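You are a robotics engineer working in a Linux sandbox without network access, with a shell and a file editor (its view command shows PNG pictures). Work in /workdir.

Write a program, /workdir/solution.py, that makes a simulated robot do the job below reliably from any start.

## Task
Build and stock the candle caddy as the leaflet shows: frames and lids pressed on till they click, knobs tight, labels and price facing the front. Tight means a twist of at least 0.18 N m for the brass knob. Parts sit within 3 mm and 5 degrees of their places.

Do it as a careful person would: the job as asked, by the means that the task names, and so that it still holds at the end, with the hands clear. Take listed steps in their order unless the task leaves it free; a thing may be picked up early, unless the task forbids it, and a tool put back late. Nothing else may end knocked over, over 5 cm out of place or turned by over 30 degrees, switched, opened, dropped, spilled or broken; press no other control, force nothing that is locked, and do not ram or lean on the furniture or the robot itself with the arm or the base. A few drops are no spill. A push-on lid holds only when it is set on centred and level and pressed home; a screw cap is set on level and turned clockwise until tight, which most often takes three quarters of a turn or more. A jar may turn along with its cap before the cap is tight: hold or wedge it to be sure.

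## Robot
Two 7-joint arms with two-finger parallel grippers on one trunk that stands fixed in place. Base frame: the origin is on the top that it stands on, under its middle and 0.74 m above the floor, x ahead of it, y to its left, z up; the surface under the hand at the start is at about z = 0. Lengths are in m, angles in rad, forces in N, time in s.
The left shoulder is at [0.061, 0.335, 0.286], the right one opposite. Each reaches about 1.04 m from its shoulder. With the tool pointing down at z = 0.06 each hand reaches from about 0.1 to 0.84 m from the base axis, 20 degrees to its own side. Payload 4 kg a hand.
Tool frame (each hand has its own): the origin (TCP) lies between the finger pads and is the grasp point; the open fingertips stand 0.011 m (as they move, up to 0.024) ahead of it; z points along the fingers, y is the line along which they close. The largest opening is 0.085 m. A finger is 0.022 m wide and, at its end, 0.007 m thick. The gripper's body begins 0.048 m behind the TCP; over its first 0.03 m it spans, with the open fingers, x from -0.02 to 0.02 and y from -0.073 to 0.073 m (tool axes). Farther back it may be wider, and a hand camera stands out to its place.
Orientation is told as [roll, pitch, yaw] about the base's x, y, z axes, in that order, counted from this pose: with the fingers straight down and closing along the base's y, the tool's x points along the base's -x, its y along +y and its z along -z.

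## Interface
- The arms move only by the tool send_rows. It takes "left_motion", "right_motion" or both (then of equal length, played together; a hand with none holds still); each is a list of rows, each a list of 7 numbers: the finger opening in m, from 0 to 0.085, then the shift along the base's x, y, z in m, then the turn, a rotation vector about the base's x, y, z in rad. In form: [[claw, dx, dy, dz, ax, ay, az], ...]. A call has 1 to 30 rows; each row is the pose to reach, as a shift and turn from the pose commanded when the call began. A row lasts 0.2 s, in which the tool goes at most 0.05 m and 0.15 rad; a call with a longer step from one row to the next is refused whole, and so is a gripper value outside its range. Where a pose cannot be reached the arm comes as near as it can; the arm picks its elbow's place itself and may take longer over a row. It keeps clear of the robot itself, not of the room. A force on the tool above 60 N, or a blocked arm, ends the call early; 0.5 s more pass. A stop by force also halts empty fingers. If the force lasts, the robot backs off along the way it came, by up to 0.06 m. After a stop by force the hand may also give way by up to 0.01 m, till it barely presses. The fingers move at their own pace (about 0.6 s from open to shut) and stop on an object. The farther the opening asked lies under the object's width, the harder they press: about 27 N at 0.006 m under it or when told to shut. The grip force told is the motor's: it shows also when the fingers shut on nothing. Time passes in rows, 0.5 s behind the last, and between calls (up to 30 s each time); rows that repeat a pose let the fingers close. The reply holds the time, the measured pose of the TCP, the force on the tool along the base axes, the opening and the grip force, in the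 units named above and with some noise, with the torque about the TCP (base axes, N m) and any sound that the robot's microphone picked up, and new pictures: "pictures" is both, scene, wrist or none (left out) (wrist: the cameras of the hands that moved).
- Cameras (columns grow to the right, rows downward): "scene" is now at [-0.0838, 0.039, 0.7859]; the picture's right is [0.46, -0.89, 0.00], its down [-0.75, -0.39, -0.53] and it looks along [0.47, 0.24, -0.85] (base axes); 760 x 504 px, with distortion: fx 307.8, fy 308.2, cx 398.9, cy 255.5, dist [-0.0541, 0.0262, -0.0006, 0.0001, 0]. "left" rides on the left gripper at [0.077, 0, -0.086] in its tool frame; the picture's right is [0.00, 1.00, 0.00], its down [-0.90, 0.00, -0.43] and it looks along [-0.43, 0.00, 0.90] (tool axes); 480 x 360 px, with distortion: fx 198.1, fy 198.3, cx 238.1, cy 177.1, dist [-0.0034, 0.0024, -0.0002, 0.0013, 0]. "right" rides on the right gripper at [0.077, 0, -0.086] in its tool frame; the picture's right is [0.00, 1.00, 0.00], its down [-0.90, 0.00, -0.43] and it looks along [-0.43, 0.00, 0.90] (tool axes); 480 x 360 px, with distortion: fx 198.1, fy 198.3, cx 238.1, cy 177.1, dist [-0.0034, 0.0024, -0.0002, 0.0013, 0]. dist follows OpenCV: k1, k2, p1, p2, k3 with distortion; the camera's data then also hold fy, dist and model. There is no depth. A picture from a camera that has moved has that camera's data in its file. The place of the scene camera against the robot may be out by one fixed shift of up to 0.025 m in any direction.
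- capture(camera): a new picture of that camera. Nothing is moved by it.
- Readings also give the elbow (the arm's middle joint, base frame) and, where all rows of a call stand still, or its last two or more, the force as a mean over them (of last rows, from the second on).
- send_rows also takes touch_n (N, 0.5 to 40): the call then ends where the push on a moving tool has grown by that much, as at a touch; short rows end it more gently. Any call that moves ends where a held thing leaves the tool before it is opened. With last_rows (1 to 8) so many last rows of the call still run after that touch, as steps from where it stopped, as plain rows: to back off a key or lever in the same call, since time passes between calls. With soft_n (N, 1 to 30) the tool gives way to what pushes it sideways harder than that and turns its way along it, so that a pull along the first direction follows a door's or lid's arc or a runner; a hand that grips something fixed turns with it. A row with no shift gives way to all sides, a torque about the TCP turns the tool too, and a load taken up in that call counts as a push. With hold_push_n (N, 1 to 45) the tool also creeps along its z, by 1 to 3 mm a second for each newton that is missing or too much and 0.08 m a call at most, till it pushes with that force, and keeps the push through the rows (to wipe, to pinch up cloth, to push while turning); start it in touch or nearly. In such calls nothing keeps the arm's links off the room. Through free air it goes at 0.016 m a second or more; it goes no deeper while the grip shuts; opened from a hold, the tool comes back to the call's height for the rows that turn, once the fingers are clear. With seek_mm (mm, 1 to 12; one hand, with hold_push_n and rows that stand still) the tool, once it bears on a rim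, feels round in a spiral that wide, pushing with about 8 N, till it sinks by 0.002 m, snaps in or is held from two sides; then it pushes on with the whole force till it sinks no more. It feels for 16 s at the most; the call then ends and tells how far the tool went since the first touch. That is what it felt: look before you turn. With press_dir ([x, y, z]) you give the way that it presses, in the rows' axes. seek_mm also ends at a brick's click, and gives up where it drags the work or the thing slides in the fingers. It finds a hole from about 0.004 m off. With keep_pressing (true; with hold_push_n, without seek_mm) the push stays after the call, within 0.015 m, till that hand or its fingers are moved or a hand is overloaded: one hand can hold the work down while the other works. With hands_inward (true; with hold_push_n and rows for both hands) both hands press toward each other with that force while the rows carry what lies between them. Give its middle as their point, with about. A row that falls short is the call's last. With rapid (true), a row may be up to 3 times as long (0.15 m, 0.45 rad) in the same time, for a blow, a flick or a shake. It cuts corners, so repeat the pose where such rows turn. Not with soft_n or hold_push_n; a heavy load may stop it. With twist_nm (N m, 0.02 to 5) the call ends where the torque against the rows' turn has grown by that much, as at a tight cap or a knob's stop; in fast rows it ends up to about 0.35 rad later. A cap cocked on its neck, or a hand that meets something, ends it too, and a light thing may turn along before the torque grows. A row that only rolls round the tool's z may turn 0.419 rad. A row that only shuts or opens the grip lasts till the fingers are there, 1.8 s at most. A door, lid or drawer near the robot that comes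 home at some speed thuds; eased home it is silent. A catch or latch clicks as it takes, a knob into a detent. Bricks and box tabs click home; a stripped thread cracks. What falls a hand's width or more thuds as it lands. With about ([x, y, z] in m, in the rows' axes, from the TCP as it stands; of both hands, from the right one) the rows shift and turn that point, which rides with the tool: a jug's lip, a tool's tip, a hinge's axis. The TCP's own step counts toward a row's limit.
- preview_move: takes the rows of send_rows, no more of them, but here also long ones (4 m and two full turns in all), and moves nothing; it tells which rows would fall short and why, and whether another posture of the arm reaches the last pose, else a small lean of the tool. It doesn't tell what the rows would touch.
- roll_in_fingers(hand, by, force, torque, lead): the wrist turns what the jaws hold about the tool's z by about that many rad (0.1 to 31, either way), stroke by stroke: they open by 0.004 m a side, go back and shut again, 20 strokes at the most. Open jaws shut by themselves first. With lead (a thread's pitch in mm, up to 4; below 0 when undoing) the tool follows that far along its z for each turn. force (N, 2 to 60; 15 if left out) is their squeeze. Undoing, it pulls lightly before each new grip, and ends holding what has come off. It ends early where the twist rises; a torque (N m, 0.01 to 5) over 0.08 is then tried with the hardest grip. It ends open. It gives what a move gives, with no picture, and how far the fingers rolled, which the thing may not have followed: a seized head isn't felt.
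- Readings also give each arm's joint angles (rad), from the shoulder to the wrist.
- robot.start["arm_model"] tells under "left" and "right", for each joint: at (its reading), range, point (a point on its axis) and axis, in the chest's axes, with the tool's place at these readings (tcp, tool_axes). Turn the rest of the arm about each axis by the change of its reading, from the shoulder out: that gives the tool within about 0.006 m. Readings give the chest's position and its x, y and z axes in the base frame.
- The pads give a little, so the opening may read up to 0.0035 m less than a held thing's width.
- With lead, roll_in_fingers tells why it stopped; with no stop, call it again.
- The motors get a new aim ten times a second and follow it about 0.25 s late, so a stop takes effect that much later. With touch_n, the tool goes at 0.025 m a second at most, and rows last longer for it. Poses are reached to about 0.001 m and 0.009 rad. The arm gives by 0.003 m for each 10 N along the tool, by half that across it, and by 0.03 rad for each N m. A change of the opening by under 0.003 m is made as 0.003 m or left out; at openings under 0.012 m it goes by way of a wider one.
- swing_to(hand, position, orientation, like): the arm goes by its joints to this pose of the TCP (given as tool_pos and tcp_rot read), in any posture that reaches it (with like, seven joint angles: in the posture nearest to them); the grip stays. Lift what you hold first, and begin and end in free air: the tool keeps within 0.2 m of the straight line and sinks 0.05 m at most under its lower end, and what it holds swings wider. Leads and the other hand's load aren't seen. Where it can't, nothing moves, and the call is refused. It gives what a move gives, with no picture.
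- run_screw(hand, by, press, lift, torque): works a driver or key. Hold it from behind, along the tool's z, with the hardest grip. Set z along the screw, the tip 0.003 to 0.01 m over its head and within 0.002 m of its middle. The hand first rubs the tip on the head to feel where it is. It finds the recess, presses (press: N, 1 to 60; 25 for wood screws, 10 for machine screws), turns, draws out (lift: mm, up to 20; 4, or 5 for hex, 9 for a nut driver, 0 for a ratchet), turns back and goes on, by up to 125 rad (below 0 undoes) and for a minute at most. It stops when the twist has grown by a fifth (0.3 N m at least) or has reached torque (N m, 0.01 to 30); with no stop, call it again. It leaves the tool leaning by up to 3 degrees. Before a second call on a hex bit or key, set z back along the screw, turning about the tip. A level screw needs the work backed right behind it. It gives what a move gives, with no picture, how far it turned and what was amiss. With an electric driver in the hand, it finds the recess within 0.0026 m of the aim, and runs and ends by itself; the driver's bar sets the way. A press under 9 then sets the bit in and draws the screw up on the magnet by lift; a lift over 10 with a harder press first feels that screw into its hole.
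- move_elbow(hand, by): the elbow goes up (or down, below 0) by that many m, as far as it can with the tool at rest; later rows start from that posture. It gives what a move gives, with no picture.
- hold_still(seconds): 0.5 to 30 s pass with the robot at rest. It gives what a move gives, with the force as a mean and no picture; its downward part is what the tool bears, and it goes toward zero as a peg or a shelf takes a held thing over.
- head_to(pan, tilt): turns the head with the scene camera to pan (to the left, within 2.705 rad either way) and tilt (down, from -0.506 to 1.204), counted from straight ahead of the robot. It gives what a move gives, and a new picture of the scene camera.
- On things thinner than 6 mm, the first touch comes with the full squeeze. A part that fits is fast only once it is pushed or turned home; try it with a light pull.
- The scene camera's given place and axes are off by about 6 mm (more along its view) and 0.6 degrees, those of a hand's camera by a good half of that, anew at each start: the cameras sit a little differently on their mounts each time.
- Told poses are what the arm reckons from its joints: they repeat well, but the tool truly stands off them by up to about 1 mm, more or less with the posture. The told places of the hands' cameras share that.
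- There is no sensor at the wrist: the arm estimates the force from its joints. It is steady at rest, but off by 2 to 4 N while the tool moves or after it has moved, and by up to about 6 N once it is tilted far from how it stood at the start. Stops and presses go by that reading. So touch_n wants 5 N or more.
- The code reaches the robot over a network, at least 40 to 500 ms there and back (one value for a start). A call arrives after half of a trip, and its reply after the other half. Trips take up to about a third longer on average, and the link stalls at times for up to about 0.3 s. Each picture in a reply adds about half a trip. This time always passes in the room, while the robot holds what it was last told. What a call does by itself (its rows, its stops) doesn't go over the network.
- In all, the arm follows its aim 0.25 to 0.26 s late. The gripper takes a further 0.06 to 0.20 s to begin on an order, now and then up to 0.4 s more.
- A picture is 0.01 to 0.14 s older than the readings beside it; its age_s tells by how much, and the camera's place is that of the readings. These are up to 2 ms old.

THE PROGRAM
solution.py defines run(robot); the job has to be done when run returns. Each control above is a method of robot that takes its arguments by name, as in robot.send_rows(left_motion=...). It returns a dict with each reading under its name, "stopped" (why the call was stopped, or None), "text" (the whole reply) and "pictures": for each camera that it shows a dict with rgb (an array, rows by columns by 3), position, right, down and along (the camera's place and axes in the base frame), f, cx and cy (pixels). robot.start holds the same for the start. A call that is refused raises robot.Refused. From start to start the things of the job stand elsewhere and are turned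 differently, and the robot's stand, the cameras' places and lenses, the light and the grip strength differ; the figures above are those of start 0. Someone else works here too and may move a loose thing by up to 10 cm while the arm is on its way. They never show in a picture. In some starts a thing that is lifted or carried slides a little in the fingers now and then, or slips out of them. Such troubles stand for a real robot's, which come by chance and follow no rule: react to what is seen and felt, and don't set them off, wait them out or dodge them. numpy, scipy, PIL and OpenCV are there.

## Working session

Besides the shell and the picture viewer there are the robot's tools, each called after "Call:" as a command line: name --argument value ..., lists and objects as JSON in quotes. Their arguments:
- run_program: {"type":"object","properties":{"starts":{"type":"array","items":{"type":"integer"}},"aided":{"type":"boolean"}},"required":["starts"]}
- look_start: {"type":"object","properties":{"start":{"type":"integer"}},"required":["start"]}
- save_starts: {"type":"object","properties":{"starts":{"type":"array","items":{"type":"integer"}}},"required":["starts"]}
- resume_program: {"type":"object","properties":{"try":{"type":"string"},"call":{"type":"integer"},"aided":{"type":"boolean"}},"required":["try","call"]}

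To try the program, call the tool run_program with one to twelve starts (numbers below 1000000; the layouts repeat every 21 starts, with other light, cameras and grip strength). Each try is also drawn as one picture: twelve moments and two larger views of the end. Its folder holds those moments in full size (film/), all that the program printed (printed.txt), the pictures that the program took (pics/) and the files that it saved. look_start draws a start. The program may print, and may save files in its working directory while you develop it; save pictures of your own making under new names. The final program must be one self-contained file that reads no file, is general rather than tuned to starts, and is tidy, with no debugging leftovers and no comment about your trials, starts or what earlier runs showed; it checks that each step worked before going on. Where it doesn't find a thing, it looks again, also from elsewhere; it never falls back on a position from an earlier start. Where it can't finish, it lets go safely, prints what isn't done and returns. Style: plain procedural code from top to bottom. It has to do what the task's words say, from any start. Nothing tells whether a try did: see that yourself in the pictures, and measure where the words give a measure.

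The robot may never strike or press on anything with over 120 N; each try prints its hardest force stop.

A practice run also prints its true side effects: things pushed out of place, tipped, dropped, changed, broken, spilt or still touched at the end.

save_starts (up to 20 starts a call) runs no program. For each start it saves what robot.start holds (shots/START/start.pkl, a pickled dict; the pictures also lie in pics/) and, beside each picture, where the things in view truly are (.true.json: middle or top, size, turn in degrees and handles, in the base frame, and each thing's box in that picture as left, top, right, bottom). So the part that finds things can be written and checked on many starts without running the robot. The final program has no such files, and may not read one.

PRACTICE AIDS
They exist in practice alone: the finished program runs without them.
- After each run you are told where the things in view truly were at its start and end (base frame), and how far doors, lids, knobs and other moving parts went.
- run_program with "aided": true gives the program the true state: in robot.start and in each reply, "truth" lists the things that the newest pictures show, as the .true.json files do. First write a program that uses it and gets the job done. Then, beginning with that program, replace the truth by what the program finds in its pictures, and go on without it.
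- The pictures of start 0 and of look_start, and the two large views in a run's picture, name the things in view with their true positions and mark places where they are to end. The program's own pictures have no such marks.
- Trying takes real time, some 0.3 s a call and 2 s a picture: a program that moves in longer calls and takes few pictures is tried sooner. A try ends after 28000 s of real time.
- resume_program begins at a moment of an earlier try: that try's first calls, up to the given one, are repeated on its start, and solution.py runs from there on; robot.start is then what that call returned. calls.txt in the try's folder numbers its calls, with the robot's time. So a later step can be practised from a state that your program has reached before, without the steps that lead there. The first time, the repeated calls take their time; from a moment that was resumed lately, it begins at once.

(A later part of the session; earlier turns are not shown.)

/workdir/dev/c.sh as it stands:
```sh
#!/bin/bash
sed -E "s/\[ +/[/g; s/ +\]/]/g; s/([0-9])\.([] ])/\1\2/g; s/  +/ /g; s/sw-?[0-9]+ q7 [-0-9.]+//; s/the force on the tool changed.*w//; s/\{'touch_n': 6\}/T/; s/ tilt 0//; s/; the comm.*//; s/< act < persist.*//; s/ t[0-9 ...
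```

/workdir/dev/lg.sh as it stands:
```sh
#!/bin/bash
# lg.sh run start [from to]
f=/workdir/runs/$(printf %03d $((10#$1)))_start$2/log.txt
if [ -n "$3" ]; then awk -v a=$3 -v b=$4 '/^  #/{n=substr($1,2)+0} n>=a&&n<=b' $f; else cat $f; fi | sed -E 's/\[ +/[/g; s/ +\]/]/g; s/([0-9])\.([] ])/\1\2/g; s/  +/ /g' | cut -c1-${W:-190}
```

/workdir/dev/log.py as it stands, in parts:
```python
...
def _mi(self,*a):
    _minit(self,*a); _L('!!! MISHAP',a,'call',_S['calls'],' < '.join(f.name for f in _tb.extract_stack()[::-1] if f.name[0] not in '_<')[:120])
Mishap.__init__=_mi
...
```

```bash
cd /workdir; dev/lg.sh 36 47 83 135 | dev/c.sh; dev/lg.sh 36 47 165 215 | dev/c.sh
```

```text
 #84 l 7 p[443.3 147.5 155.8] F[-1 1 1] gap85.3  J0.3,-0.1
 fit@61 base q0.99 n224 x1 moved [1.3 -1.6 -0.3] [-2 -2 -1] at [382.6 217.9 -0.3] ERR 0.5 2.1 -0.3 yaw 0.2
 fit@64 base q0.91 n285 x33 moved [0.1 -2 -2.6] [-2 -3 -1] at [383.2 216.8 -2.6] ERR 1.1 1.0 -2.6 yaw 0.2
 fit@67 base q0.99 n436 x1 moved [-1.1 -2.6 -1.4] [-1 -1 -1] at [384.1 215.7 -1.4] ERR 1.9 -0.1 -1.4 yaw 0.2
 fit@71 base q0.97 n290 x1 moved [-1.5 -0.9 -1.4] [-6 6 -3] at [382.4 215 -1.4] ERR 0.3 -0.7 -1.3 yaw 0.1
 fit@74 base q0.92 n324 x33 moved [-0.9 -0.4 -1.9] [-9 2 -1] at [381.8 215.5 -1.9] ERR -0.3 -0.3 -1.9 yaw 0.2
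 fit@80 base q0.99 n247 x1 moved [-1.8 -1.7 -0.5] [2 1 -1] at [383.3 214.9 -0.5] ERR 1.2 -0.9 -0.5 yaw 0.2
 fit@83 base q0.99 n269 x1 moved [-0.8 -0.4 -0.4] [-4 0 -0] at [381.8 215.6 -0.4] ERR -0.3 -0.1 -0.4 yaw 0.3
 fit@86 base q0.98 n274 x1 moved [0.4 0 -0.5] [-2 4 -0] at [381.2 216.7 -0.5] ERR -0.9 0.9 -0.5 yaw 0.3
 mount left [-1 0.8 -0.6] [-0.2 0.1 0.1] base [382.8 216.2 -0] [0 0 100.2] ERR 0.7 0.4 -0.0 yaw 0.2
 plan brown candle [0.304 0.568] left e0.42 head -75 lean 0.0 0.4s
 plan brown candle [0.448 0.468] left e0.36 head -105 lean 0.0 0.2s
 plan brown candle [0.46 0.664] left e0.38 head -90 lean 0.0 0.2s
== install brown candle call 86 real 196 cpu 14
 - find_front
 #87 l 16 p[447.5 451.5 145.8] F[-0 -2 1] gap85.3  J0.2,0.5
 fit@89 brown candle q0.98 n63 x1 moved [-1.7 0.7 -0] [0 0 -0] at [446.3 468.7 -0] ERR 0.3 0.7 -0.0 yaw -122.0
 front@89 False turned 176.0 off camera -176 ERR 0.3 0.7 -0.0 yaw 54.0
 #90 l 21 p[448.5 478 145.3] F[-2 -1 2] gap85.3  J0.2,1.1
 #91 l move_elbow {'by': 0.2} p[448.8 478.1 145.5] F[-2 0 -0] gap85.3  J-0.4,0.1
 TEXT ['left hand out of reach, approached as far as the arm can: row 1']
 #92 l 6 p[447.9 485.8 145.5] F[-0 -1 0] gap85.3  J-0.4,0.2
 fit@94 brown candle q0.96 n73 x1 moved [0.7 0.3 -0] [-0 0 -0] at [445.6 468.4 -0] ERR -0.4 0.4 -0.0 yaw 54.0
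 front@94 False turned -52.0 off camera 56 ERR -0.4 0.4 -0.0 yaw 2.0
 #95 l 7 p[460.6 480.6 145.9] F[-2 -1 0] gap85.3  J-0.4,0.1
 fit@97 brown candle q0.96 n73 x1 moved [0.6 -0.3 -0] [-0 -0 0] at [445.5 469.1 -0] ERR -0.5 1.1 -0.0 yaw 2.0
 front@97 True turned -3.0 off camera 14 ERR -0.5 1.1 -0.0 yaw -1.0
 plan brown candle [0.446 0.469] left e0.10 head -90 lean 0.0 0.5s
 - fetch
 plan brown candle [0.446 0.469] left e0.10 head -90 lean 0.0 0.4s
 #98 l 4 p[445.2 469.6 111.7] F[-1 1 1] gap63.3  J-0.3,0.0
 fit@100 green candle q0.94 n59 x11 moved [-3.7 -0.1 -0] [0 -0 -0] at [424.3 551.9 -0] ERR 0.3 0.9 -0.0 yaw -35.0
 fit@100 brown candle q0.90 n111 x21 moved [-0.4 -0.1 0] [-0 0 -0] at [445.8 468.9 -0] ERR -0.2 0.9 -0.0 yaw -1.0
 plan brown candle [0.446 0.469] left e0.09 head -90 lean 0.0 0.2s
 #101 l 4 T p[445.7 469.2 52] F[1 1 2] gap63.3  J-0.3,0.0
 #102 l 1 p[445.5 469.1 52] F[0 0 2] gap46.7  J-0.3,0.0
 fit@104 brown candle q0.76 n131 x5 moved [1.1 0.2 0] [-0 -0 0] at [445 469.7 0] ERR 0.0 0.7 0.0 yaw -1.0
 #105 l 4 p[446.2 469.5 112] F[0 2 -0] gap46.7  J-0.3,0.0
 - set_down
 #106 l 11 p[397.7 131.6 104.1] F[-1 0 0] gap46.7  J0.4,-0.1
 fit@108 brown candle HELD q0.92 n130 x7 moved [-0 -0.3 -0.6] [3 4 -0] at [397.7 132.9 52.8] ERR 0.7 0.9 0.8 yaw -0.6
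 front@108 True turned 0.8 off camera -1 ERR 0.7 0.9 0.8 yaw 0.2
 fit@108 base q0.95 n458 x1 moved [0.3 -0.1 -0] [-0 0 -1] at [382.8 216.5 -0] ERR 0.7 0.7 -0.0 yaw 0.1
 #109 l 3 T p[398 132.5 75.2] F[-0 0 1] gap46.7  J0.4,-0.1
 #110 l 14 T p[397.9 132.1 63.8] F[0 2 2] gap46.7  J0.4,-0.1 STOP 
 - let_go
 #111 l 1 p[397.9 132.1 63.8] F[0 2 2] gap63.3  J0.4,-0.1
 #112 l 4 p[398.4 132.8 124.1] F[-1 -0 0] gap63.3  J0.4,-0.1
 - inspect
 fit@114 brown candle q0.93 n86 x1 moved [0 0.3 0] [-0 -0 0] at [397.4 132.8 11.7] ERR 0.4 0.8 -0.3 yaw 0.1
 front@114 True turned -0.4 off camera -0 ERR 0.4 0.8 -0.3 yaw -0.2
 plan green candle [0.424 0.552] left e0.46 head -0 lean 0.0 0.5s
 plan green candle [0.324 0.476] left e0.45 head -0 lean 0.0 0.5s
== install green candle call 114 real 265 cpu 17
 - find_front
 #115 l 16 p[324.2 458.8 144.8] F[0 -0 -1] gap63.3  J-0.5,-0.3
 fit@117 green candle q1.00 n67 x1 moved [-0.1 1.2 -0] [0 0 -0] at [323.9 477.2 -0] ERR 0.9 1.2 -0.0 yaw -147.0
 front@117 False turned 180.0 off camera 180 ERR 0.9 1.2 -0.0 yaw 33.0
 #118 l 21 p[324.9 485.6 145.3] F[-1 0 0] gap63.3  J-0.5,0.1
 #119 l 6 p[324.1 494 145] F[-1 -2 -0] gap63.3  J-0.5,0.2
 fit@121 green candle q0.97 n74 x1 moved [0.5 -0.1 -0] [-0 0 -0] at [323.3 477.2 -0] ERR 0.3 1.2 -0.0 yaw 33.0
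 front@121 True turned -34.4 off camera 34 ERR 0.3 1.2 -0.0 yaw -1.4
 plan green candle [0.323 0.477] left e0.06 head -90 lean 0.0 0.2s
 - fetch
 plan green candle [0.323 0.477] left e0.06 head -90 lean 0.0 0.2s
 #122 l 7 p[323.1 477.7 111.5] F[1 0 2] gap63.3  J-0.4,0.1
 fit@124 brown candle q0.85 n58 x21 moved [-0.6 0.5 0] [0 0 -0] at [303.4 568.5 0] ERR 0.4 1.5 0.0 yaw 72.0
 fit@124 green candle q0.89 n109 x21 moved [-0 -0.3 -0] [0 0 -0] at [323.5 477.5 -0] ERR 0.5 1.5 -0.0 yaw -1.4
 plan green candle [0.324 0.477] left e0.06 head -90 lean 0.0 0.2s
 #125 l 5 T p[323.8 477.9 51.8] F[0 -1 0] gap63.3  J-0.4,0.1
 #126 l 1 p[323.3 477.6 51.7] F[-0 -0 -0] gap46.7  J-0.4,0.1
 fit@128 green candle q0.70 n138 x5 moved [1.1 0.6 0] [0 -0 0] at [322.2 477.6 0] ERR 0.2 0.6 0.0 yaw -1.4
 #129 l 4 p[323.6 478 112.1] F[0 0 -1] gap46.7  J-0.4,0.1
 - set_down
 #130 l 10 p[383.8 215.9 103.8] F[-0 0 0] gap46.7  J0.2,-0.1
 fit@132 green candle HELD q0.82 n115 x7 moved [-0.3 -1.2 -0.2] [18 -3 -0] at [382.7 218 51.8] ERR -0.3 2.0 0.8 yaw -5.0
 front@132 True turned 4.1 off camera -4 ERR -0.3 2.0 0.8 yaw -0.9
 fit@132 base q0.93 n452 x1 moved [-0.4 0.1 -0] [0 0 -0] at [382.8 216.1 -0] ERR 0.7 0.3 -0.0 yaw 0.1
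 #133 l 3 T p[383.5 215.7 74.7] F[-0 -1 1] gap46.7  J0.2,-0.1
 #134 l 1 p[384 214.8 75.8] F[0 -0 -0] gap46.7  J0.2,-0.1
 #135 l 14 T p[384.5 215 64.8] F[-1 0 4] gap46.7  J0.2,-0.1 STOP 
 - let_go
 #165 l 4 p[367.9 299.5 131.9] F[1 -1 -1] gap62.8  J-0.1,-0.3
 - inspect
 fit@167 brown candle q0.70 n53 x5 moved [0.1 0.9 0] [-0 0 -0] at [367.1 299.8 11.7] ERR 0.1 -0.2 -0.3 yaw 2.1
 front@167 True turned 2.3 off camera -32 ERR 0.1 -0.2 -0.3 yaw 4.4
 plan lid [0.448 -0.192] left e0.17 head -68 lean 0.0 0.2s
 plan lid [0.572 -0.06] left e0.15 head -45 lean 0.0 0.1s
 plan lid [0.532 0.028] left e0.17 head -45 lean 0.0 0.1s
 plan lid [0.392 0.004] left e0.14 head -45 lean 0.0 0.1s
 plan lid [0.464 -0.08] left e0.15 head -45 lean 0.0 0.1s
== install lid call 167 real 401 cpu 24
 plan lid [0.392 0.004] left e0.14 head -45 lean 0.0 0.1s
 - fetch
 plan lid [0.392 0.004] left e0.14 head -45 lean 0.0 0.1s
 #168 l 10 p[391.1 3.7 94.8] F[-0 -0 0] gap66.0  J0.6,-0.3
 fit@170 lid q1.00 n73 x1 moved [-1.2 -0.6 -0] [-0 -0 0] at [390.8 3.4 -0] ERR -141.2 -25.6 -0.0 yaw 0.0
 plan lid [0.391 0.003] left e0.15 head -23 lean 0.0 0.1s
 #171 l 8 T p[390.9 3.4 24.4] F[-0 -0 3] gap66.0  J0.6,-0.2
 #172 l 1 p[390.8 3.5 25.4] F[0 -1 2] gap48.8  J0.6,-0.2
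 fit@174 lid q0.72 n55 x5 moved [0.5 0.2 0] [0 0 0] at [390.8 3.9 0] ERR -141.2 -25.1 0.0 yaw 0.0
 #175 l 4 p[390.1 3.5 95.6] F[1 -1 -0] gap48.5  J0.6,-0.3
 - set_down
 #176 l 8 p[397.4 132.2 128.1] F[-0 2 2] gap47.5  J0.4,-0.1
 fit@178 lid HELD q0.97 n71 x1 moved [1 -0.8 -1.3] [20 -8 0] at [397.9 133.3 104.4] ERR -134.1 104.3 104.4 yaw 0.0
 fit@178 brown candle q0.92 n46 x5 moved [0.1 -0.1 0] [-0 0 -0] at [397.4 132.6 11.7] ERR 0.4 0.6 -0.3 yaw -0.3
 #179 l 3 T p[396.1 132.3 101.9] F[-0 -0 4] gap47.5  J0.4,-0.1
 #180 l 1 p[396.6 131.2 102.3] F[-0 1 2] gap47.5  J0.4,-0.1
 #181 l 14 T p[396.7 131.1 94.7] F[-1 1 3] gap47.5  J0.4,-0.1 STOP 
 - let_go
 #182 l 1 p[396.6 131.1 94.6] F[-1 1 3] gap64.5  J0.4,-0.1
 #183 l 4 p[396.4 130.9 165.1] F[0 0 -1] gap64.5  J0.4,-0.1
 - inspect
 fit@185 lid q1.00 n46 x1 moved [-0.6 0.8 0] [0 0 -0] at [396.7 131.8 68.2] ERR -135.3 102.8 68.2 yaw 0.0
 - press_lid
 #186 l 1 p[396.6 130.8 164.3] F[0 0 -1] gap0.0  J0.4,-0.1
 #187 l 4 T p[397 132.3 114.5] F[-0 -1 1] gap0.0  J0.4,-0.1
 #188 l 10 {'hold_push_n': 24} p[398 131.2 109] F[-3 3 25] gap0.0  J0.4,-0.1 HEARD snap
 #189 l 3 p[396.2 132.7 150.5] F[-1 0 -1] gap0.0  J0.4,-0.1
 - face_front
 - find_front
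 #190 l 4 p[414.8 132.5 156.2] F[-1 -1 1] gap0.0  J0.3,-0.2
 fit@192 brown candle q1.00 n88 x1 moved [-1.1 0.2 0] [0 0 -0] at [397.4 131.5 11.7] ERR 0.4 0.5 -0.3 yaw -0.3
 front@192 True turned -0.1 off camera -9 ERR 0.4 0.5 -0.3 yaw -0.4
 plan lid [0.448 -0.192] left e0.11 head -23 lean 0.0 0.1s
 plan lid [0.572 -0.06] left e0.14 head -0 lean 0.0 0.1s
 plan lid [0.532 0.028] left e0.12 head -0 lean 0.0 0.1s
 plan lid [0.464 -0.08] left e0.13 head -23 lean 0.0 0.2s
== install lid call 192 real 456 cpu 26
 plan lid [0.532 0.028] left e0.12 head -0 lean 0.0 0.1s
 - fetch
 plan lid [0.532 0.028] left e0.12 head -0 lean 0.0 0.1s
 #193 l 6 p[532.5 28.1 93.5] F[-0 -0 1] gap64.5  J0.5,-0.1
 fit@195 lid q1.00 n70 x1 moved [0.9 -0.6 0] [-0 0 0] at [572.9 -60.6 0] ERR 0.9 0.4 0.0 yaw 0.0
 fit@195 lid q0.99 n71 x1 moved [0.5 1.4 -0] [-0 -0 -0] at [532.5 29.4 -0] ERR 0.5 0.4 -0.0 yaw 0.0
 plan lid [0.532 0.029] left e0.11 head -0 lean 0.0 0.2s
 #196 l 5 T p[532.7 28.9 25.2] F[-1 0 1] gap64.5  J0.5,-0.1
 #197 l 1 p[532.6 28.9 25.3] F[-1 0 1] gap48.8  J0.5,-0.1
 fit@199 lid q0.78 n60 x5 moved [0.7 0.6 0] [0 0 -0] at [531.9 30.1 0] ERR -0.1 1.1 0.0 yaw 0.0 tilt 1
 #200 l 4 p[532.4 29.4 95.5] F[0 -2 0] gap48.8  J0.5,-0.1
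 - set_down
 #201 l 10 p[383.2 214.1 129.1] F[-1 0 1] gap48.8  J0.3,-0.1
 fit@203 lid HELD q0.99 n75 x1 moved [0.4 0.2 -0.5] [7 -21 0] at [383.1 214.6 104.7] ERR 0.1 0.6 0.7 yaw 0.0 tilt 1
 fit@203 green candle q0.92 n44 x5 moved [-0 -0.3 0] [-0 -0 0] at [383.5 215.2 11.7] ERR 0.5 0.2 -0.3 yaw 0.3
 #204 l 3 T p[383.2 214.3 104.2] F[-0 -1 3] gap48.8  J0.3,-0.1
 #205 l 14 T p[384 214 94.6] F[-1 -1 2] gap48.8  J0.3,-0.1 STOP 
 - let_go
 #206 l 1 p[384 214 94.5] F[-1 -1 2] gap64.5  J0.3,-0.1
 #207 l 4 p[383.5 214.1 165.2] F[1 -0 -0] gap64.5  J0.3,-0.1
 - inspect
 fit@209 lid q1.00 n44 x1 moved [-0.3 0.2 0] [0 0 -0] at [383.5 214.9 68.2] ERR -0.5 0.9 -1.8 yaw 0.0
 - press_lid
 #210 l 1 p[383.5 214.2 164.5] F[1 -0 -0] gap0.0  J0.3,-0.1
 #211 l 4 T p[382.3 214.7 113.9] F[0 1 3] gap0.0  J0.3,-0.1
 #212 l 10 {'hold_push_n': 24} p[382.4 214.6 109.4] F[-3 0 24] gap0.0  J0.3,-0.1 HEARD snap
 #213 l 3 p[382.1 215.1 151] F[0 0 -0] gap0.0  J0.3,-0.1
 - face_front
 - find_front
 #214 l 4 p[399.1 221.8 156.8] F[-1 0 -0] gap0.0  J0.2,-0.0
 fit@216 green candle q0.99 n89 x1 moved [-0.2 -0.7 0] [0 -0 0] at [384.3 215.2 11.7] ERR 0.3 1.2 -0.3 yaw 0.3
 front@216 True turned -0.7 off camera 12 ERR 0.3 1.2 -0.3 yaw -0.4
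 plan lid [0.448 -0.192] left e0.12 head -23 lean 0.0 0.1s
 plan lid [0.573 -0.061] left e0.15 head -23 lean 0.0 0.1s
 plan lid [0.464 -0.08] left e0.13 head -23 lean 0.0 0.1s
== install lid call 216 real 506 cpu 27
 plan lid [0.464 -0.08] left e0.13 head -23 lean 0.0 0.1s
 - fetch
 plan lid [0.464 -0.08] left e0.13 head -23 lean 0.0 0.2s
```

```bash
cd /workdir; for s in 42 43 45 46 47 48 56 58; do echo "-- $s"; grep "fit@.* tier" runs/036_start$s/log.txt | sed -E 's/ +/ /g; s/\[ /[/g; s/ at \[[^]]*\]//; s/ tilt 0//' | tail -n 4 | cut -c1-100; done; cat src/40_fit* src/45_pose*
```

```text
-- 42
 fit@296 tier HELD q0.95 n542 x1 moved [-0. -0.2 -1. ] [1. -0. -2.] ERR -0.2 -0.2 1.0 yaw -0.2
 fit@302 tier q1.00 n45 x1 moved [1.3 -0.8 -2. ] [3. -6. 0.] ERR 0.4 1.1 -2.3 yaw -0.2
 fit@316 tier q0.91 n305 x5 moved [-0.3 0.6 -0. ] [-0. -0. 1.] ERR -0.2 0.9 -0.3 yaw -0.2
 fit@348 tier q0.91 n195 x5 moved [-1.2 -0.1 0. ] [-0. 0. -2.] ERR -0.2 -0.3 -0.3 yaw -0.3
-- 43
 fit@307 tier HELD q0.99 n427 x1 moved [0.1 -0.2 -1. ] [3. -3. -1.] ERR 0.9 0.1 1.1 yaw 0.3
 fit@315 tier q1.00 n37 x1 moved [-1.9 0.3 -1.1] [-1. 0. 2.] ERR 1.5 2.5 -1.4 yaw 0.4
 fit@337 tier q0.91 n187 x5 moved [2.6 0.5 0. ] [-0. -0. -0.] ERR 1.3 -0.1 -0.3 yaw 0.4
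 fit@363 tier q0.97 n154 x1 moved [-0.1 -0.1 0. ] [-0. -0. -0.] ERR 1.3 0.1 -0.3 yaw 0.4
-- 45
 fit@314 tier HELD q0.95 n360 x1 moved [-0.4 0.3 0. ] [-2. 1. 1.] ERR 0.4 0.0 0.8 yaw 0.1
 fit@321 tier q1.00 n51 x1 moved [-1.1 0.2 0.8] [-3. -1. -3.] ERR 0.7 -1.0 0.5 yaw -0.4
 fit@339 tier q0.93 n263 x1 moved [0.7 0.7 0. ] [-0. -0. 0.] ERR 0.0 -0.2 -0.3 yaw -0.4
 fit@366 tier q0.95 n148 x1 moved [0.5 -0.2 0. ] [-0. 0. 0.] ERR 0.2 0.2 -0.3 yaw -0.4
-- 46
 fit@373 tier HELD q0.80 n418 x11 moved [0. -0.5 -1. ] [7. 3. 1.] ERR -0.2 1.3 0.8 yaw -0.7
 fit@379 tier q1.00 n43 x1 moved [-0.8 0.1 0.6] [-1. -1. -2.] ERR 0.5 0.1 0.3 yaw -0.7
 fit@396 tier q0.95 n236 x1 moved [0.2 0.7 -0. ] [-0. -0. -0.] ERR -0.3 0.0 -0.3 yaw -0.7
 fit@424 tier q0.93 n186 x2 moved [0.1 0.5 0. ] [-0. -0. -0.] ERR -0.7 -0.0 -0.3 yaw -0.7
-- 47
 fit@315 tier HELD q0.99 n434 x1 moved [-0.1 -0.2 2.8] [3. -3. 3.] ERR 1.0 1.1 1.3 yaw -0.2
 fit@321 tier q1.00 n40 x1 moved [1.3 -0.3 -0.5] [-1. 5. 2.] ERR 0.3 2.7 -0.8 yaw 0.3
 fit@335 tier q0.92 n217 x5 moved [-2.1 1. 0. ] [-0. 0. -1.] ERR -0.4 0.5 -0.3 yaw 0.3
 fit@359 tier q0.90 n173 x5 moved [0.6 0. 0. ] [-0. 0. -1.] ERR -0.5 1.1 -0.3 yaw 0.2
-- 48
 fit@388 tier HELD q0.92 n416 x11 moved [0.1 -0.2 -0.5] [1. 1. 0.] ERR 0.1 1.1 1.2 yaw -0.5
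 fit@395 tier q1.00 n39 x1 moved [-0.3 -0.3 1.8] [-7. 4. -3.] ERR -0.1 0.7 1.5 yaw -0.5
 fit@422 tier q0.91 n407 x5 moved [0.1 0.9 0. ] [-0. -0. 2.] ERR -1.0 0.8 -0.3 yaw -0.4
 fit@494 tier q0.92 n181 x5 moved [0.1 0.1 0. ] [-0. -0. -0.] ERR -1.2 0.9 -0.3 yaw -0.4
-- 56
 fit@287 tier HELD q0.98 n408 x1 moved [0. -0.1 2.4] [3. 7. 3.] ERR -0.7 -0.9 1.9 yaw 0.1 tilt 1
 fit@294 tier q1.00 n41 x1 moved [-1.1 -0. -0.2] [3. -5. 5.] ERR -0.3 -2.5 -0.5 yaw -0.4
 fit@309 tier q0.94 n179 x4 moved [2.4 0.6 0. ] [-0. -0. -3.] ERR -0.9 -0.2 -0.3 yaw -0.5
 fit@338 tier q0.87 n142 x5 moved [0.4 0.7 0. ] [-0. 0. 0.] ERR -1.6 0.3 -0.3 yaw -0.5
-- 58
 fit@315 tier HELD q0.97 n475 x1 moved [0.3 0.2 -1.8] [-3. -8. -1.] ERR 0.6 0.4 2.6 yaw -0.0 tilt 1
 fit@321 tier q0.98 n43 x1 moved [-2.1 -0.5 -1.5] [3. -2. 2.] ERR 0.3 -1.7 -1.8 yaw -0.2
 fit@345 tier q0.89 n304 x5 moved [1.7 0.8 -0. ] [-0. 0. 4.] ERR -0.3 0.0 -0.3 yaw 0.1
 fit@378 tier q0.91 n201 x5 moved [0.9 0.2 -0. ] [-0. -0. 0.] ERR -0.3 0.9 -0.3 yaw 0.1
# ---------------------------------------------------------------- fitting shapes to pictures

CORNERS = np.array([(x, y, z) for x in (-1, 1) for y in (-1, 1) for z in (-1, 1)], float)
SWELL = -0.1                           # pixels by which dark things seem larger


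def project(view, points, camera=None):
    """Pixels of base-frame points."""
    q = apply(inverse(view["camera"] if camera is None else camera), points)
    depth = np.maximum(q[..., 2], 1e-3)
    x, y = np.clip(q[..., 0] / depth, -2, 2), np.clip(q[..., 1] / depth, -2, 2)
    k1, k2, p1, p2, k3 = view["dist"]
    r2 = x * x + y * y
    gain = 1 + r2 * (k1 + r2 * (k2 + r2 * k3))
    lens = view["lens"]
    return np.stack([lens[0, 0] * (x * gain + 2 * p1 * x * y + p2 * (r2 + 2 * x * x)) + lens[0, 2],
                     lens[1, 1] * (y * gain + p1 * (r2 + 2 * y * y) + 2 * p2 * x * y) + lens[1, 2]], -1)


def rays_of(view, pixels):
    flat = cv2.undistortPoints(pixels.reshape(-1, 1, 2).astype(float), view["lens"], view["dist"])[:, 0]
    return unit(np.column_stack([flat, np.ones(len(flat))]) @ view["camera"][:3, :3].T)


def in_picture(view, pixels, margin):
    rows, columns = view["rgb"].shape[:2]
    return np.all((pixels > margin) & (pixels < np.array([columns, rows]) - 1 - margin), -1)


def sample(picture, pixels):
    """The picture's values at a 2-d array of pixels."""
    pixels = pixels.astype(np.float32)
    return cv2.remap(picture, pixels[..., 0], pixels[..., 1], cv2.INTER_CUBIC, borderMode=cv2.BORDER_REPLICATE)


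def round_span(origin, rays, radius):
    a = rays[:, 0] ** 2 + rays[:, 1] ** 2
    b = rays[:, :2] @ origin[:2]
    square = b * b - a * (origin[:2] @ origin[:2] - radius ** 2)
    root = np.sqrt(np.where(square > 0, square, np.nan))
    return (-b - root) / a, (-b + root) / a


def cast(view, scene, pixels):
    """Paint and distance of the first solid behind each pixel. A scene is a list of (solids, pose)."""
    flat = pixels.reshape(-1, 2)
    rays, eye = rays_of(view, flat), view["camera"][:3, 3]
    paint, depth = np.zeros(len(flat), int), np.full(len(flat), np.inf)
    for solids, pose in scene:
        poses = pose @ np.array([solid["pose"] for solid in solids])
        halves = np.array([solid["half"] for solid in solids])
        outlines = project(view, np.einsum("sij,skj->ski", poses[:, :3, :3], halves[:, None] * CORNERS)
                           + poses[:, None, :3, 3])
        for solid, place, low, high in zip(solids, poses, outlines.min(1) - 4, outlines.max(1) + 4):
            some = np.flatnonzero((flat[:, 0] > low[0]) & (flat[:, 0] < high[0])
                                  & (flat[:, 1] > low[1]) & (flat[:, 1] < high[1]))
            if len(some) == 0:
                continue
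            origin, local = (eye - place[:3, 3]) @ place[:3, :3], rays[some] @ place[:3, :3] + 1e-12
            a, b = (-solid["half"] - origin) / local, (solid["half"] - origin) / local
            enter, leave = np.minimum(a, b).max(1), np.maximum(a, b).min(1)
            if solid["round"]:
                a, b = round_span(origin, local, solid["half"][0])
                enter, leave = np.maximum(enter, a), np.minimum(leave, b)
            if "arc" in solid:
                in_front = -(origin[1] + a * local[:, 1]) > solid["half"][0] * np.cos(solid["arc"])
                enter = np.where((enter == a) & in_front, enter, np.inf)
            if solid["bore"]:
                a, b = round_span(origin, local, solid["bore"])
                enter = np.where((enter > a) & (enter < b), b, enter)
            hit = (enter < leave) & (enter > 0) & (enter < depth[some])
            paint[some[hit]], depth[some[hit]] = solid["paint"], enter[hit]
    return paint.reshape(pixels.shape[:-1]), depth.reshape(pixels.shape[:-1])


def edges_of(solid, eye, focal):
    """Points on a solid's edges (in shares of its half sizes), their directions, and a wire's half width."""
    half, points, directions = solid["half"], [], []
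    pixel = np.linalg.norm(eye) / focal
    spacing = 2.5 * pixel

    def line(through, axis):
        count = int(max(1, 2 * half[axis] / spacing))
        along = np.tile(np.array(through, float), (count, 1))
        along[:, axis] = (np.arange(count) + 0.5) * 2 / count - 1
        points.append(along)
        directions.append(np.tile(np.eye(3)[axis], (count, 1)))

    if "arc" in solid:
        angles = np.linspace(-0.9, 0.9, int(2 * solid["arc"] * half[0] / spacing) + 2) * solid["arc"]
        x, y = np.sin(angles), -np.cos(angles)
        for side in SIDES:
            points.append(np.column_stack([x, y, np.full(len(x), side)]))
            directions.append(np.column_stack([-y, x, np.zeros(len(x))]))
            line((side * np.sin(solid["arc"]), -np.cos(solid["arc"]), 0), 2)
    elif solid["round"]:
        for radius in (r for r in (half[0], solid["bore"]) if r > 2 * pixel):
            angles = np.linspace(0, 2 * PI, int(max(10, 2 * PI * radius / spacing)), endpoint=False)
            x, y = np.cos(angles), np.sin(angles)
            for end in (-1, 1):
                points.append(np.column_stack([x * radius / half[0], y * radius / half[0], np.full(len(x), end)]))
                directions.append(np.column_stack([-y, x, np.zeros(len(x))]))
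        for side in (-1, 1):
            angle = np.arctan2(eye[1], eye[0]) + side * np.arccos(min(1, half[0] / np.hypot(*eye[:2])))
            line((np.cos(angle), np.sin(angle), 0), 2)
    else:
        for axis in range(3):
            for corner in CORNERS[CORNERS[:, axis] > 0]:
                line(corner, axis)
    steps = sum(map(len, points))
    if solid["round"] and half[0] < min(2.5 * pixel, half[2]):
        line((0, 0, 0), 2)
    points = np.vstack(points)
    return points, np.vstack(directions), np.where(np.arange(len(points)) < steps, 0.0, half[0])


def expected_edges(view, solids, pose, others):
    """The places where a part should show a clear step of colour, or a thin wire, in a view."""
    eye, focal = view["camera"][:3, 3], view["lens"][0, 0]
    parts = []
    for index, solid in enumerate(solids):
        shares, directions, wire = edges_of(solid, apply(inverse(pose @ solid["pose"]), eye), focal)
        parts.append((apply(solid["pose"], shares * solid["half"]), directions @ solid["pose"][:3, :3].T, wire,
                      shares, np.full(len(wire), index)))
    points, directions, wire, shares, owner = (np.concatenate(column) for column in zip(*parts))
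    world = apply(pose, points)
    pixels = project(view, world)
    along = project(view, apply(pose, points + 1e-4 * directions)) - pixels
    away = np.linalg.norm(world - eye, axis=1)
    scene = [(solids, pose)] + others
    keep = np.flatnonzero(in_picture(view, pixels, 5) & (np.linalg.norm(along, axis=1) * away > 2e-5 * focal))
    if len(keep):
        keep = keep[cast(view, scene, pixels[keep])[1] > away[keep] - 0.0005 - 4 * wire[keep]]
    if len(keep) == 0:
        return None
    normal = unit(along[keep])[:, ::-1] * (1, -1)
    width = np.linalg.norm(project(view, world[keep] + wire[keep, None] * unit(
        np.cross(directions[keep] @ pose[:3, :3].T, world[keep] - eye))) - pixels[keep], axis=1)
    steps = np.array([-3.0, -2.0, -1.0, -0.1, 0.1, 1.0, 2.0, 3.0])
    offsets = steps + np.sign(steps) * 1.15 * width[:, None]
    paint = cast(view, scene, pixels[keep, None] + offsets[..., None] * normal[:, None])[0]
    own = np.array([solid["paint"] for solid in solids])[owner[keep]]
    before, after = paint[:, 0], np.where(width > 0, own, paint[:, -1])
    contrast = COLOURS[after] - COLOURS[before]
    clean = (paint[:, :4] == paint[:, :1]).all(1) & (paint[:, 4:] == paint[:, -1:]).all(1)
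    clean &= np.where(width > 0, paint[:, 0] == paint[:, -1], True) & (paint != PAINT_INDEX["unknown"]).all(1)
    light = np.minimum(COLOURS[before].sum(1), COLOURS[after].sum(1)) > 1.3
    contrast -= light[:, None] * contrast.mean(1, keepdims=True)       # shade is as dark as these: go by hue
    clean &= np.linalg.norm(contrast, axis=1) > np.where(light, 0.15, 0.3)
    if not clean.any():
        return None
    keep = keep[clean]
    return {"points": points[keep], "pixels": pixels[keep], "normal": normal[clean], "width": width[clean],
            "contrast": contrast[clean], "shares": shares[keep], "owner": owner[keep]}


def find_edges(view, edges, reach):
    """Searches across each expected edge; adds where the picture has it and whether it was there."""
    offsets = np.arange(-reach - 4, reach + 4.1, 0.5)
    normal = edges["normal"]
    across = edges["pixels"][:, None] + offsets[None, :, None] * normal[:, None]
    along = (normal[:, ::-1] * (1, -1))[:, None]
    colours = sum(sample(view["rgb"], across + side * along) for side in (-0.8, 0, 0.8)) / 3
    profile = np.einsum("nkc,nc->nk", colours, edges["contrast"]) / (edges["contrast"] ** 2).sum(1)[:, None]
    step = 7 * gaussian_filter1d(profile, 1.6, axis=1, order=1, mode="nearest")
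    ridge = -22 * gaussian_filter1d(profile, 2.6, axis=1, order=2, mode="nearest")
    response = np.where(edges["width"][:, None] > 0, ridge, step)
    peaks = (response >= np.roll(response, 1, 1)) & (response > np.roll(response, -1, 1)) & (np.abs(offsets) <= reach)
    merit = np.where(peaks, np.minimum(response, 0.7) * (1 - 0.5 * (offsets / reach) ** 2), 0)
    best, rows = np.clip(merit.argmax(1), 1, len(offsets) - 2), np.arange(len(normal))
    left, middle, right = (response[rows, best + k] for k in (-1, 0, 1))
    found = (merit.max(1) > 0) & (middle > 0.18)
    offset = offsets[best] + 0.25 * (left - right) / np.minimum(left - 2 * middle + right, -1e-6)
    offset = np.where(found, offset, 0)
    return dict(edges, found=found, target=edges["pixels"] + offset[:, None] * normal,
                swell=np.where(edges["width"] > 0, 0, np.sign(edges["contrast"].sum(1).round(3))))


def misses(view, edges, pose, swell, camera=None):
    """Pixels by which the found edges lie off the part's; dark things seem larger by swell."""
    pixels = project(view, apply(pose, edges["points"]), camera)
    return ((edges["target"] - pixels) * edges["normal"]).sum(1) - swell * edges["swell"]



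FIXED = 1e-5                           # the spread of what is known


def nudge(change):
    return frame(change[:3], turn(*change[3:]))


def solve(residuals, change, spread, scale, worth=60):
    """Robust least squares for a small change, whose parts are expected within their spread.

    Neighbouring edges err alike, so all residuals together count as worth independent ones."""
    for _ in range(4):
        misfit = residuals(change)
        slopes = np.column_stack([(residuals(change + step) - misfit) / 1e-5 for step in 1e-5 * np.eye(len(change))])
        weights = min(1, worth / len(misfit)) / (scale ** 2 + misfit ** 2) / (1 + (misfit / (3 * scale)) ** 2)
        change = change - np.linalg.solve((slopes.T * weights) @ slopes + np.diag(spread ** -2.0),
                                          (slopes.T * weights) @ misfit + change / spread ** 2)
    return change


def fast_in(thing, other):
    return thing["support"] is other and thing.get("fast", False)


def surroundings(view, thing):
    """What may hide a thing in a view, or lie behind it."""
    near = [other for other in state["things"] if other is not thing and not fast_in(other, thing) and (
        in_picture(view, project(view, apply(other["pose"], SURFACES[other["kind"]][::20])), -20).any())]
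    return [(hand_solids(view["gap"]), view["tool"])] + [(SHAPES[other["kind"]], other["pose"]) for other in near]


def solids_of(thing):
    """A thing's shape as far as it is known, with its label and with the parts that are fast in it."""
    solids, colour = SHAPES[thing["kind"]], thing["kind"].split()[0]
    if family(thing["kind"]) == "candle" and is_tipped(thing["pose"]):
        solids = solids[:2] + [disc(0, 0, (0, 0.0476), 0.0235, colour)]
    elif family(thing["kind"]) == "candle" and thing.get("front"):
        solids = solids + label(colour)
    return solids + [dict(solid, pose=inverse(thing["pose"]) @ other["pose"] @ solid["pose"])
                     for other in state["things"] if fast_in(other, thing) for solid in SHAPES[other["kind"]]]


def fit(views, thing, spread, pivot, change):
    """Moves a thing's pose onto the edges in views, by about spread along and round the pivot's axes.

    Begins at a guessed change. Returns the pose, the share of the expected edges that are there, and their number."""
    rest, solids = inverse(pivot) @ thing["pose"], solids_of(thing)
    spread, scenes = np.array(spread), [surroundings(view, thing) for view in views]
    if is_round(thing["kind"]) and abs(thing["pose"][2, 2]) > 0.95:
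        spread[5] = FIXED
    for reach in (5, 3, 2):
        expected = [expected_edges(view, solids, pivot @ nudge(change) @ rest, scene) for view, scene in zip(views, scenes)]
        edges = [(view, find_edges(view, some, reach)) for view, some in zip(views, expected) if some]
        found = np.concatenate([np.zeros(0, bool)] + [some["found"] for _, some in edges])
        if found.sum() < 8:
            return thing["pose"], 0.0, 0

        def misfits(c):
            return np.concatenate([misses(view, some, pivot @ nudge(c) @ rest, SWELL) for view, some in edges])[found]

        change = solve(misfits, change, spread, reach / 6)
    count = (np.abs(misfits(change)) < 0.8).sum()
    return pivot @ nudge(change) @ rest, count / len(found), count


def take_view(hand):
    """A picture from a hand's camera at rest, with the table's colour as white."""
    call("hold_still", seconds=0.5)
    picture = call("capture", camera=hand)["pictures"][hand]
    u, _, v = np.linalg.svd(np.column_stack([picture[axis] for axis in ("right", "down", "along")]))
    told = frame(picture["position"], u @ v)
    view = {"rgb": np.array(picture["rgb"], np.float32), "told": told, "camera": told @ state["mount"][hand],
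            "tool": tool(hand), "gap": float(reading(hand, "finger_gap")), "dist": np.array(picture["dist"], float),
            "lens": np.array([[picture["f"], 0, picture["cx"]], [0, picture["fy"], picture["cy"]], [0, 0, 1]], float)}
    return whiten(view)


def whiten(view):
    rows, columns = view["rgb"].shape[:2]
    pixels = np.stack(np.meshgrid(np.arange(0, columns, 6), np.arange(0, rows, 6)), -1).reshape(-1, 2)
    rays, eye = rays_of(view, pixels), view["camera"][:3, 3]
    x, y, _ = (eye - rays * eye[2] / np.minimum(rays[:, 2:], -1e-3)).T
    table = (x > 0.05) & (x < 0.6) & (y > -0.3) & (y < 0.78)
    colours = view["rgb"][pixels[:, 1], pixels[:, 0]][table | (table.mean() < 0.15)]
    brightness = colours.sum(1)
    return dict(view, rgb=view["rgb"] / np.median(colours[brightness >= np.percentile(brightness, 78)], axis=0))
```

```bash
cd /workdir; for f in $(grep -l "slipped out" runs/*/log.txt); do grep -B3 "slipped out" $f | grep -v "^--" | awk -v f=$f '/#[0-9]+ /{last=$0} /slipped out/{print f, $0; print "      ", last}' | sed -E 's/runs\///; s/\/log.txt//; s/ +/ /g; s/!!! MISHAP//; s/ sw-?[0-9]+ q7.*J[-0-9.,]+//' | cut -c1-150; done; ls runs/*/log.txt | wc -l; grep -l "^END" runs/03[156]*/log.txt | wc -l
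```

```text
024_start0  ('the green candle has slipped out',) call 334 follow < glide < rise < fetch < take_up < bring < install < persist
 #334 t517 l 4 p[280.1 519.8 111.7] F[-1. -1. -1.] gap35.6 q3 0.41 q7 0.73 STOP stopped in row 4 (left hand): the held thing left the tool; the comman
024_start0  ('the knob has slipped out',) call 467 follow < glide < rise < fetch < take_up < bring < install < persist
 #467 t710 l 4 p[570. 470.5 97.7] F[ 0. -1. -1.] gap13.2 q3 0.04 q7 0.69 STOP stopped in row 4 (left hand): the held thing left the tool; the commande
025_start1  ('the frame has slipped out',) call 224 follow < glide < rise < fetch < take_up < bring < install < persist < run
 #224 t425 l 5 p[ 268.3 -122.7 300.6] F[-2. -1. -2.] gap5.6 sw-43 q7 0.51
025_start4  ('the frame has slipped out',) call 214 follow < glide < rise < fetch < take_up < bring < install < persist < run
 #214 t399 l 5 p[245.8 -24.2 301. ] F[-1. -0. -0.] gap4.0 sw-52 q7 0.39 STOP the held thing left the tool; the commanded p
027_start11  ('the brown candle has slipped out',) call 129 follow < glide < rise < fetch < take_up < bring < install < act < persist < run
 #129 t254 l 4 p[250.3 554. 111.6] F[ 1. -1. -1.] gap24.4 sw52 q7 -0.36 STOP the held thing left the tool; the commanded p
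027_start11  ('the brown candle has slipped out',) call 130 follow < travel < put_back < recover < persist < run
 #130 t255 l 2 p[250.6 554. 131.6] F[ 1. -2. -2.] gap0.0 sw48 q7 -0.41
027_start13  ('the green candle has slipped out',) call 174 follow < glide < rise < fetch < take_up < bring < install < act < persist < run
 #174 t342 l 3 p[335.2 576.6 111.8] F[ 1. 1. -2.] gap37.6 sw7 q7 1.35
027_start13  ('the green candle has slipped out',) call 175 follow < travel < put_back < recover < persist < run
 #175 t342 l 2 p[335.2 576.6 111.7] F[ 0. 1. -2.] gap21.2 sw7 q7 1.35 STOP the held thing left the tool; the commanded p
027_start13  ('the green candle has slipped out',) call 176 follow < travel < put_back < recover < persist < run
 #176 t343 l 2 p[335.6 576.4 131. ] F[-1. -0. -2.] gap0.0 sw7 q7 1.34
027_start15  ('the knob has slipped out',) call 441 follow < travel < views_round < search < recover < persist < run
 #441 t1068 l 7 p[402.6 299.9 319.3] F[-1. -0. 3.] gap0.0 sw1 q7 -1.64 STOP the held thing left the tool; the commanded p HEARD pop
027_start16  ('the brown candle has slipped out',) call 85 follow < glide < rise < fetch < take_up < bring < install < act < persist < run
 #85 t178 l 4 p[455.1 433.7 111.6] F[-2. -1. 1.] gap14.9 sw15 q7 -0.28 STOP the held thing left the tool; the commanded p
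027_start16  ('the brown candle has slipped out',) call 86 follow < travel < put_back < recover < persist < run
 #86 t180 l 2 p[455.5 433.7 131.6] F[-1. -0. 0.] gap0.0 sw15 q7 -0.29
027_start17  ('the tier has slipped out',) call 265 follow < glide < rise < fetch < take_up < bring < install < act < persist < run
 #265 t463 l 7 p[568. 303.6 117.9] F[-1. 1. -1.] gap13.3 sw-23 q7 1.48 STOP the held thing left the tool; the commanded p
027_start17  ('the tier has slipped out',) call 266 follow < travel < put_back < recover < persist < run
 #266 t464 l 3 p[568.1 303.6 174.6] F[-0. -0. -2.] gap0.0 sw-23 q7 1.48
027_start17  ('the knob has slipped out',) call 472 follow < glide < rise < fetch < take_up < bring < install < act < persist < run
 #472 t1006 l 4 p[575.1 516.1 93.4] F[-1. -0. -1.] gap0.0 sw-52 q7 0.95 STOP the held thing left the tool; the commanded p
031_start22  ('the tier has slipped out',) call 291 follow < glide < rise < fetch < take_up < bring < install < act < persist < run
 #291 t598 l 7 p[479. 243.7 98. ] F[0. 3. 0.] gap51.9 STOP the held thing left the tool; the commanded p
031_start23  ('the tier has slipped out',) call 369 follow < travel < set_down < bring < install < act < persist < run
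 #369 t601 l 7 p[567.4 286.7 323.7] F[-0. 1. 1.] gap52.0 STOP the held thing left the tool; the commanded p HEARD thud
031_start23  ('the bar has slipped out',) call 528 follow < glide < rise < fetch < take_up < bring < install < act < persist < run
 #528 t911 r 5 p[221.6 293.6 86.8] F[-2. 0. 0.] gap11.5 STOP the held thing left the tool; the commanded p
031_start36  ('the brown candle has slipped out',) call 361 follow < glide < rise < fetch < take_up < bring < install < act < persist < run
 #361 t592 l 4 p[450.4 660.4 111.8] F[ 1. -0. 0.] gap40.2 STOP the held thing left the tool; the commanded p
031_start37  ('the green candle has slipped out',) call 126 follow < glide < rise < fetch < take_up < bring < install < act < persist < run
 #126 t216 l 4 p[324.9 466.1 108.2] F[-1. -0. -2.] gap39.1 STOP the held thing left the tool; the commanded p
031_start37  ('the lid has slipped out',) call 196 follow < glide < rise < fetch < take_up < bring < install < act < persist < run
 #196 t324 l 4 p[405.5 14.3 94.7] F[ 0. 0. -0.] gap41.6 STOP the held thing left the tool; the commanded p
035_start43  ('the frame has slipped out',) call 266 follow < glide < rise < fetch < take_up < bring < install < act < persist < run
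 #266 t494 l 5 p[287. -35.8 279. ] F[ 0. -2. -2.] gap8.3 STOP the held thing left the tool; the commanded p
035_start52  ('the knob has slipped out',) call 491 follow < travel < set_down < bring < install < act < persist < run
 #491 t1013 l 21 p[427.3 466.1 319.1] F[1. 0. 1.] gap16.3 STOP the held thing left the tool; the commanded p HEARD thud
035_start52  ('the knob has slipped out',) call 523 follow < travel < set_down < carry < stand_up < take_up < bring < install < act < persist < run
 #523 t1090 l 6 p[407.5 -81.7 94. ] F[2. 1. 1.] gap17.3 STOP the held thing left the tool; the commanded p
036_start46  ('the green candle has slipped out',) call 139 follow < glide < rise < fetch < take_up < bring < install < act < persist < run
 #139 t254 l 4 p[378.8 579.2 111.9] F[0. 0. 1.] gap38.1 STOP the held thing left the tool; the commanded p
036_start47  ('the tier has slipped out',) call 296 follow < glide < rise < fetch < take_up < bring < install < act < persist < run
 #296 t487 l 7 p[543. 264.5 94.7] F[ 1. -1. 0.] gap50.5 STOP the held thing left the tool; the commanded p
67
32
```

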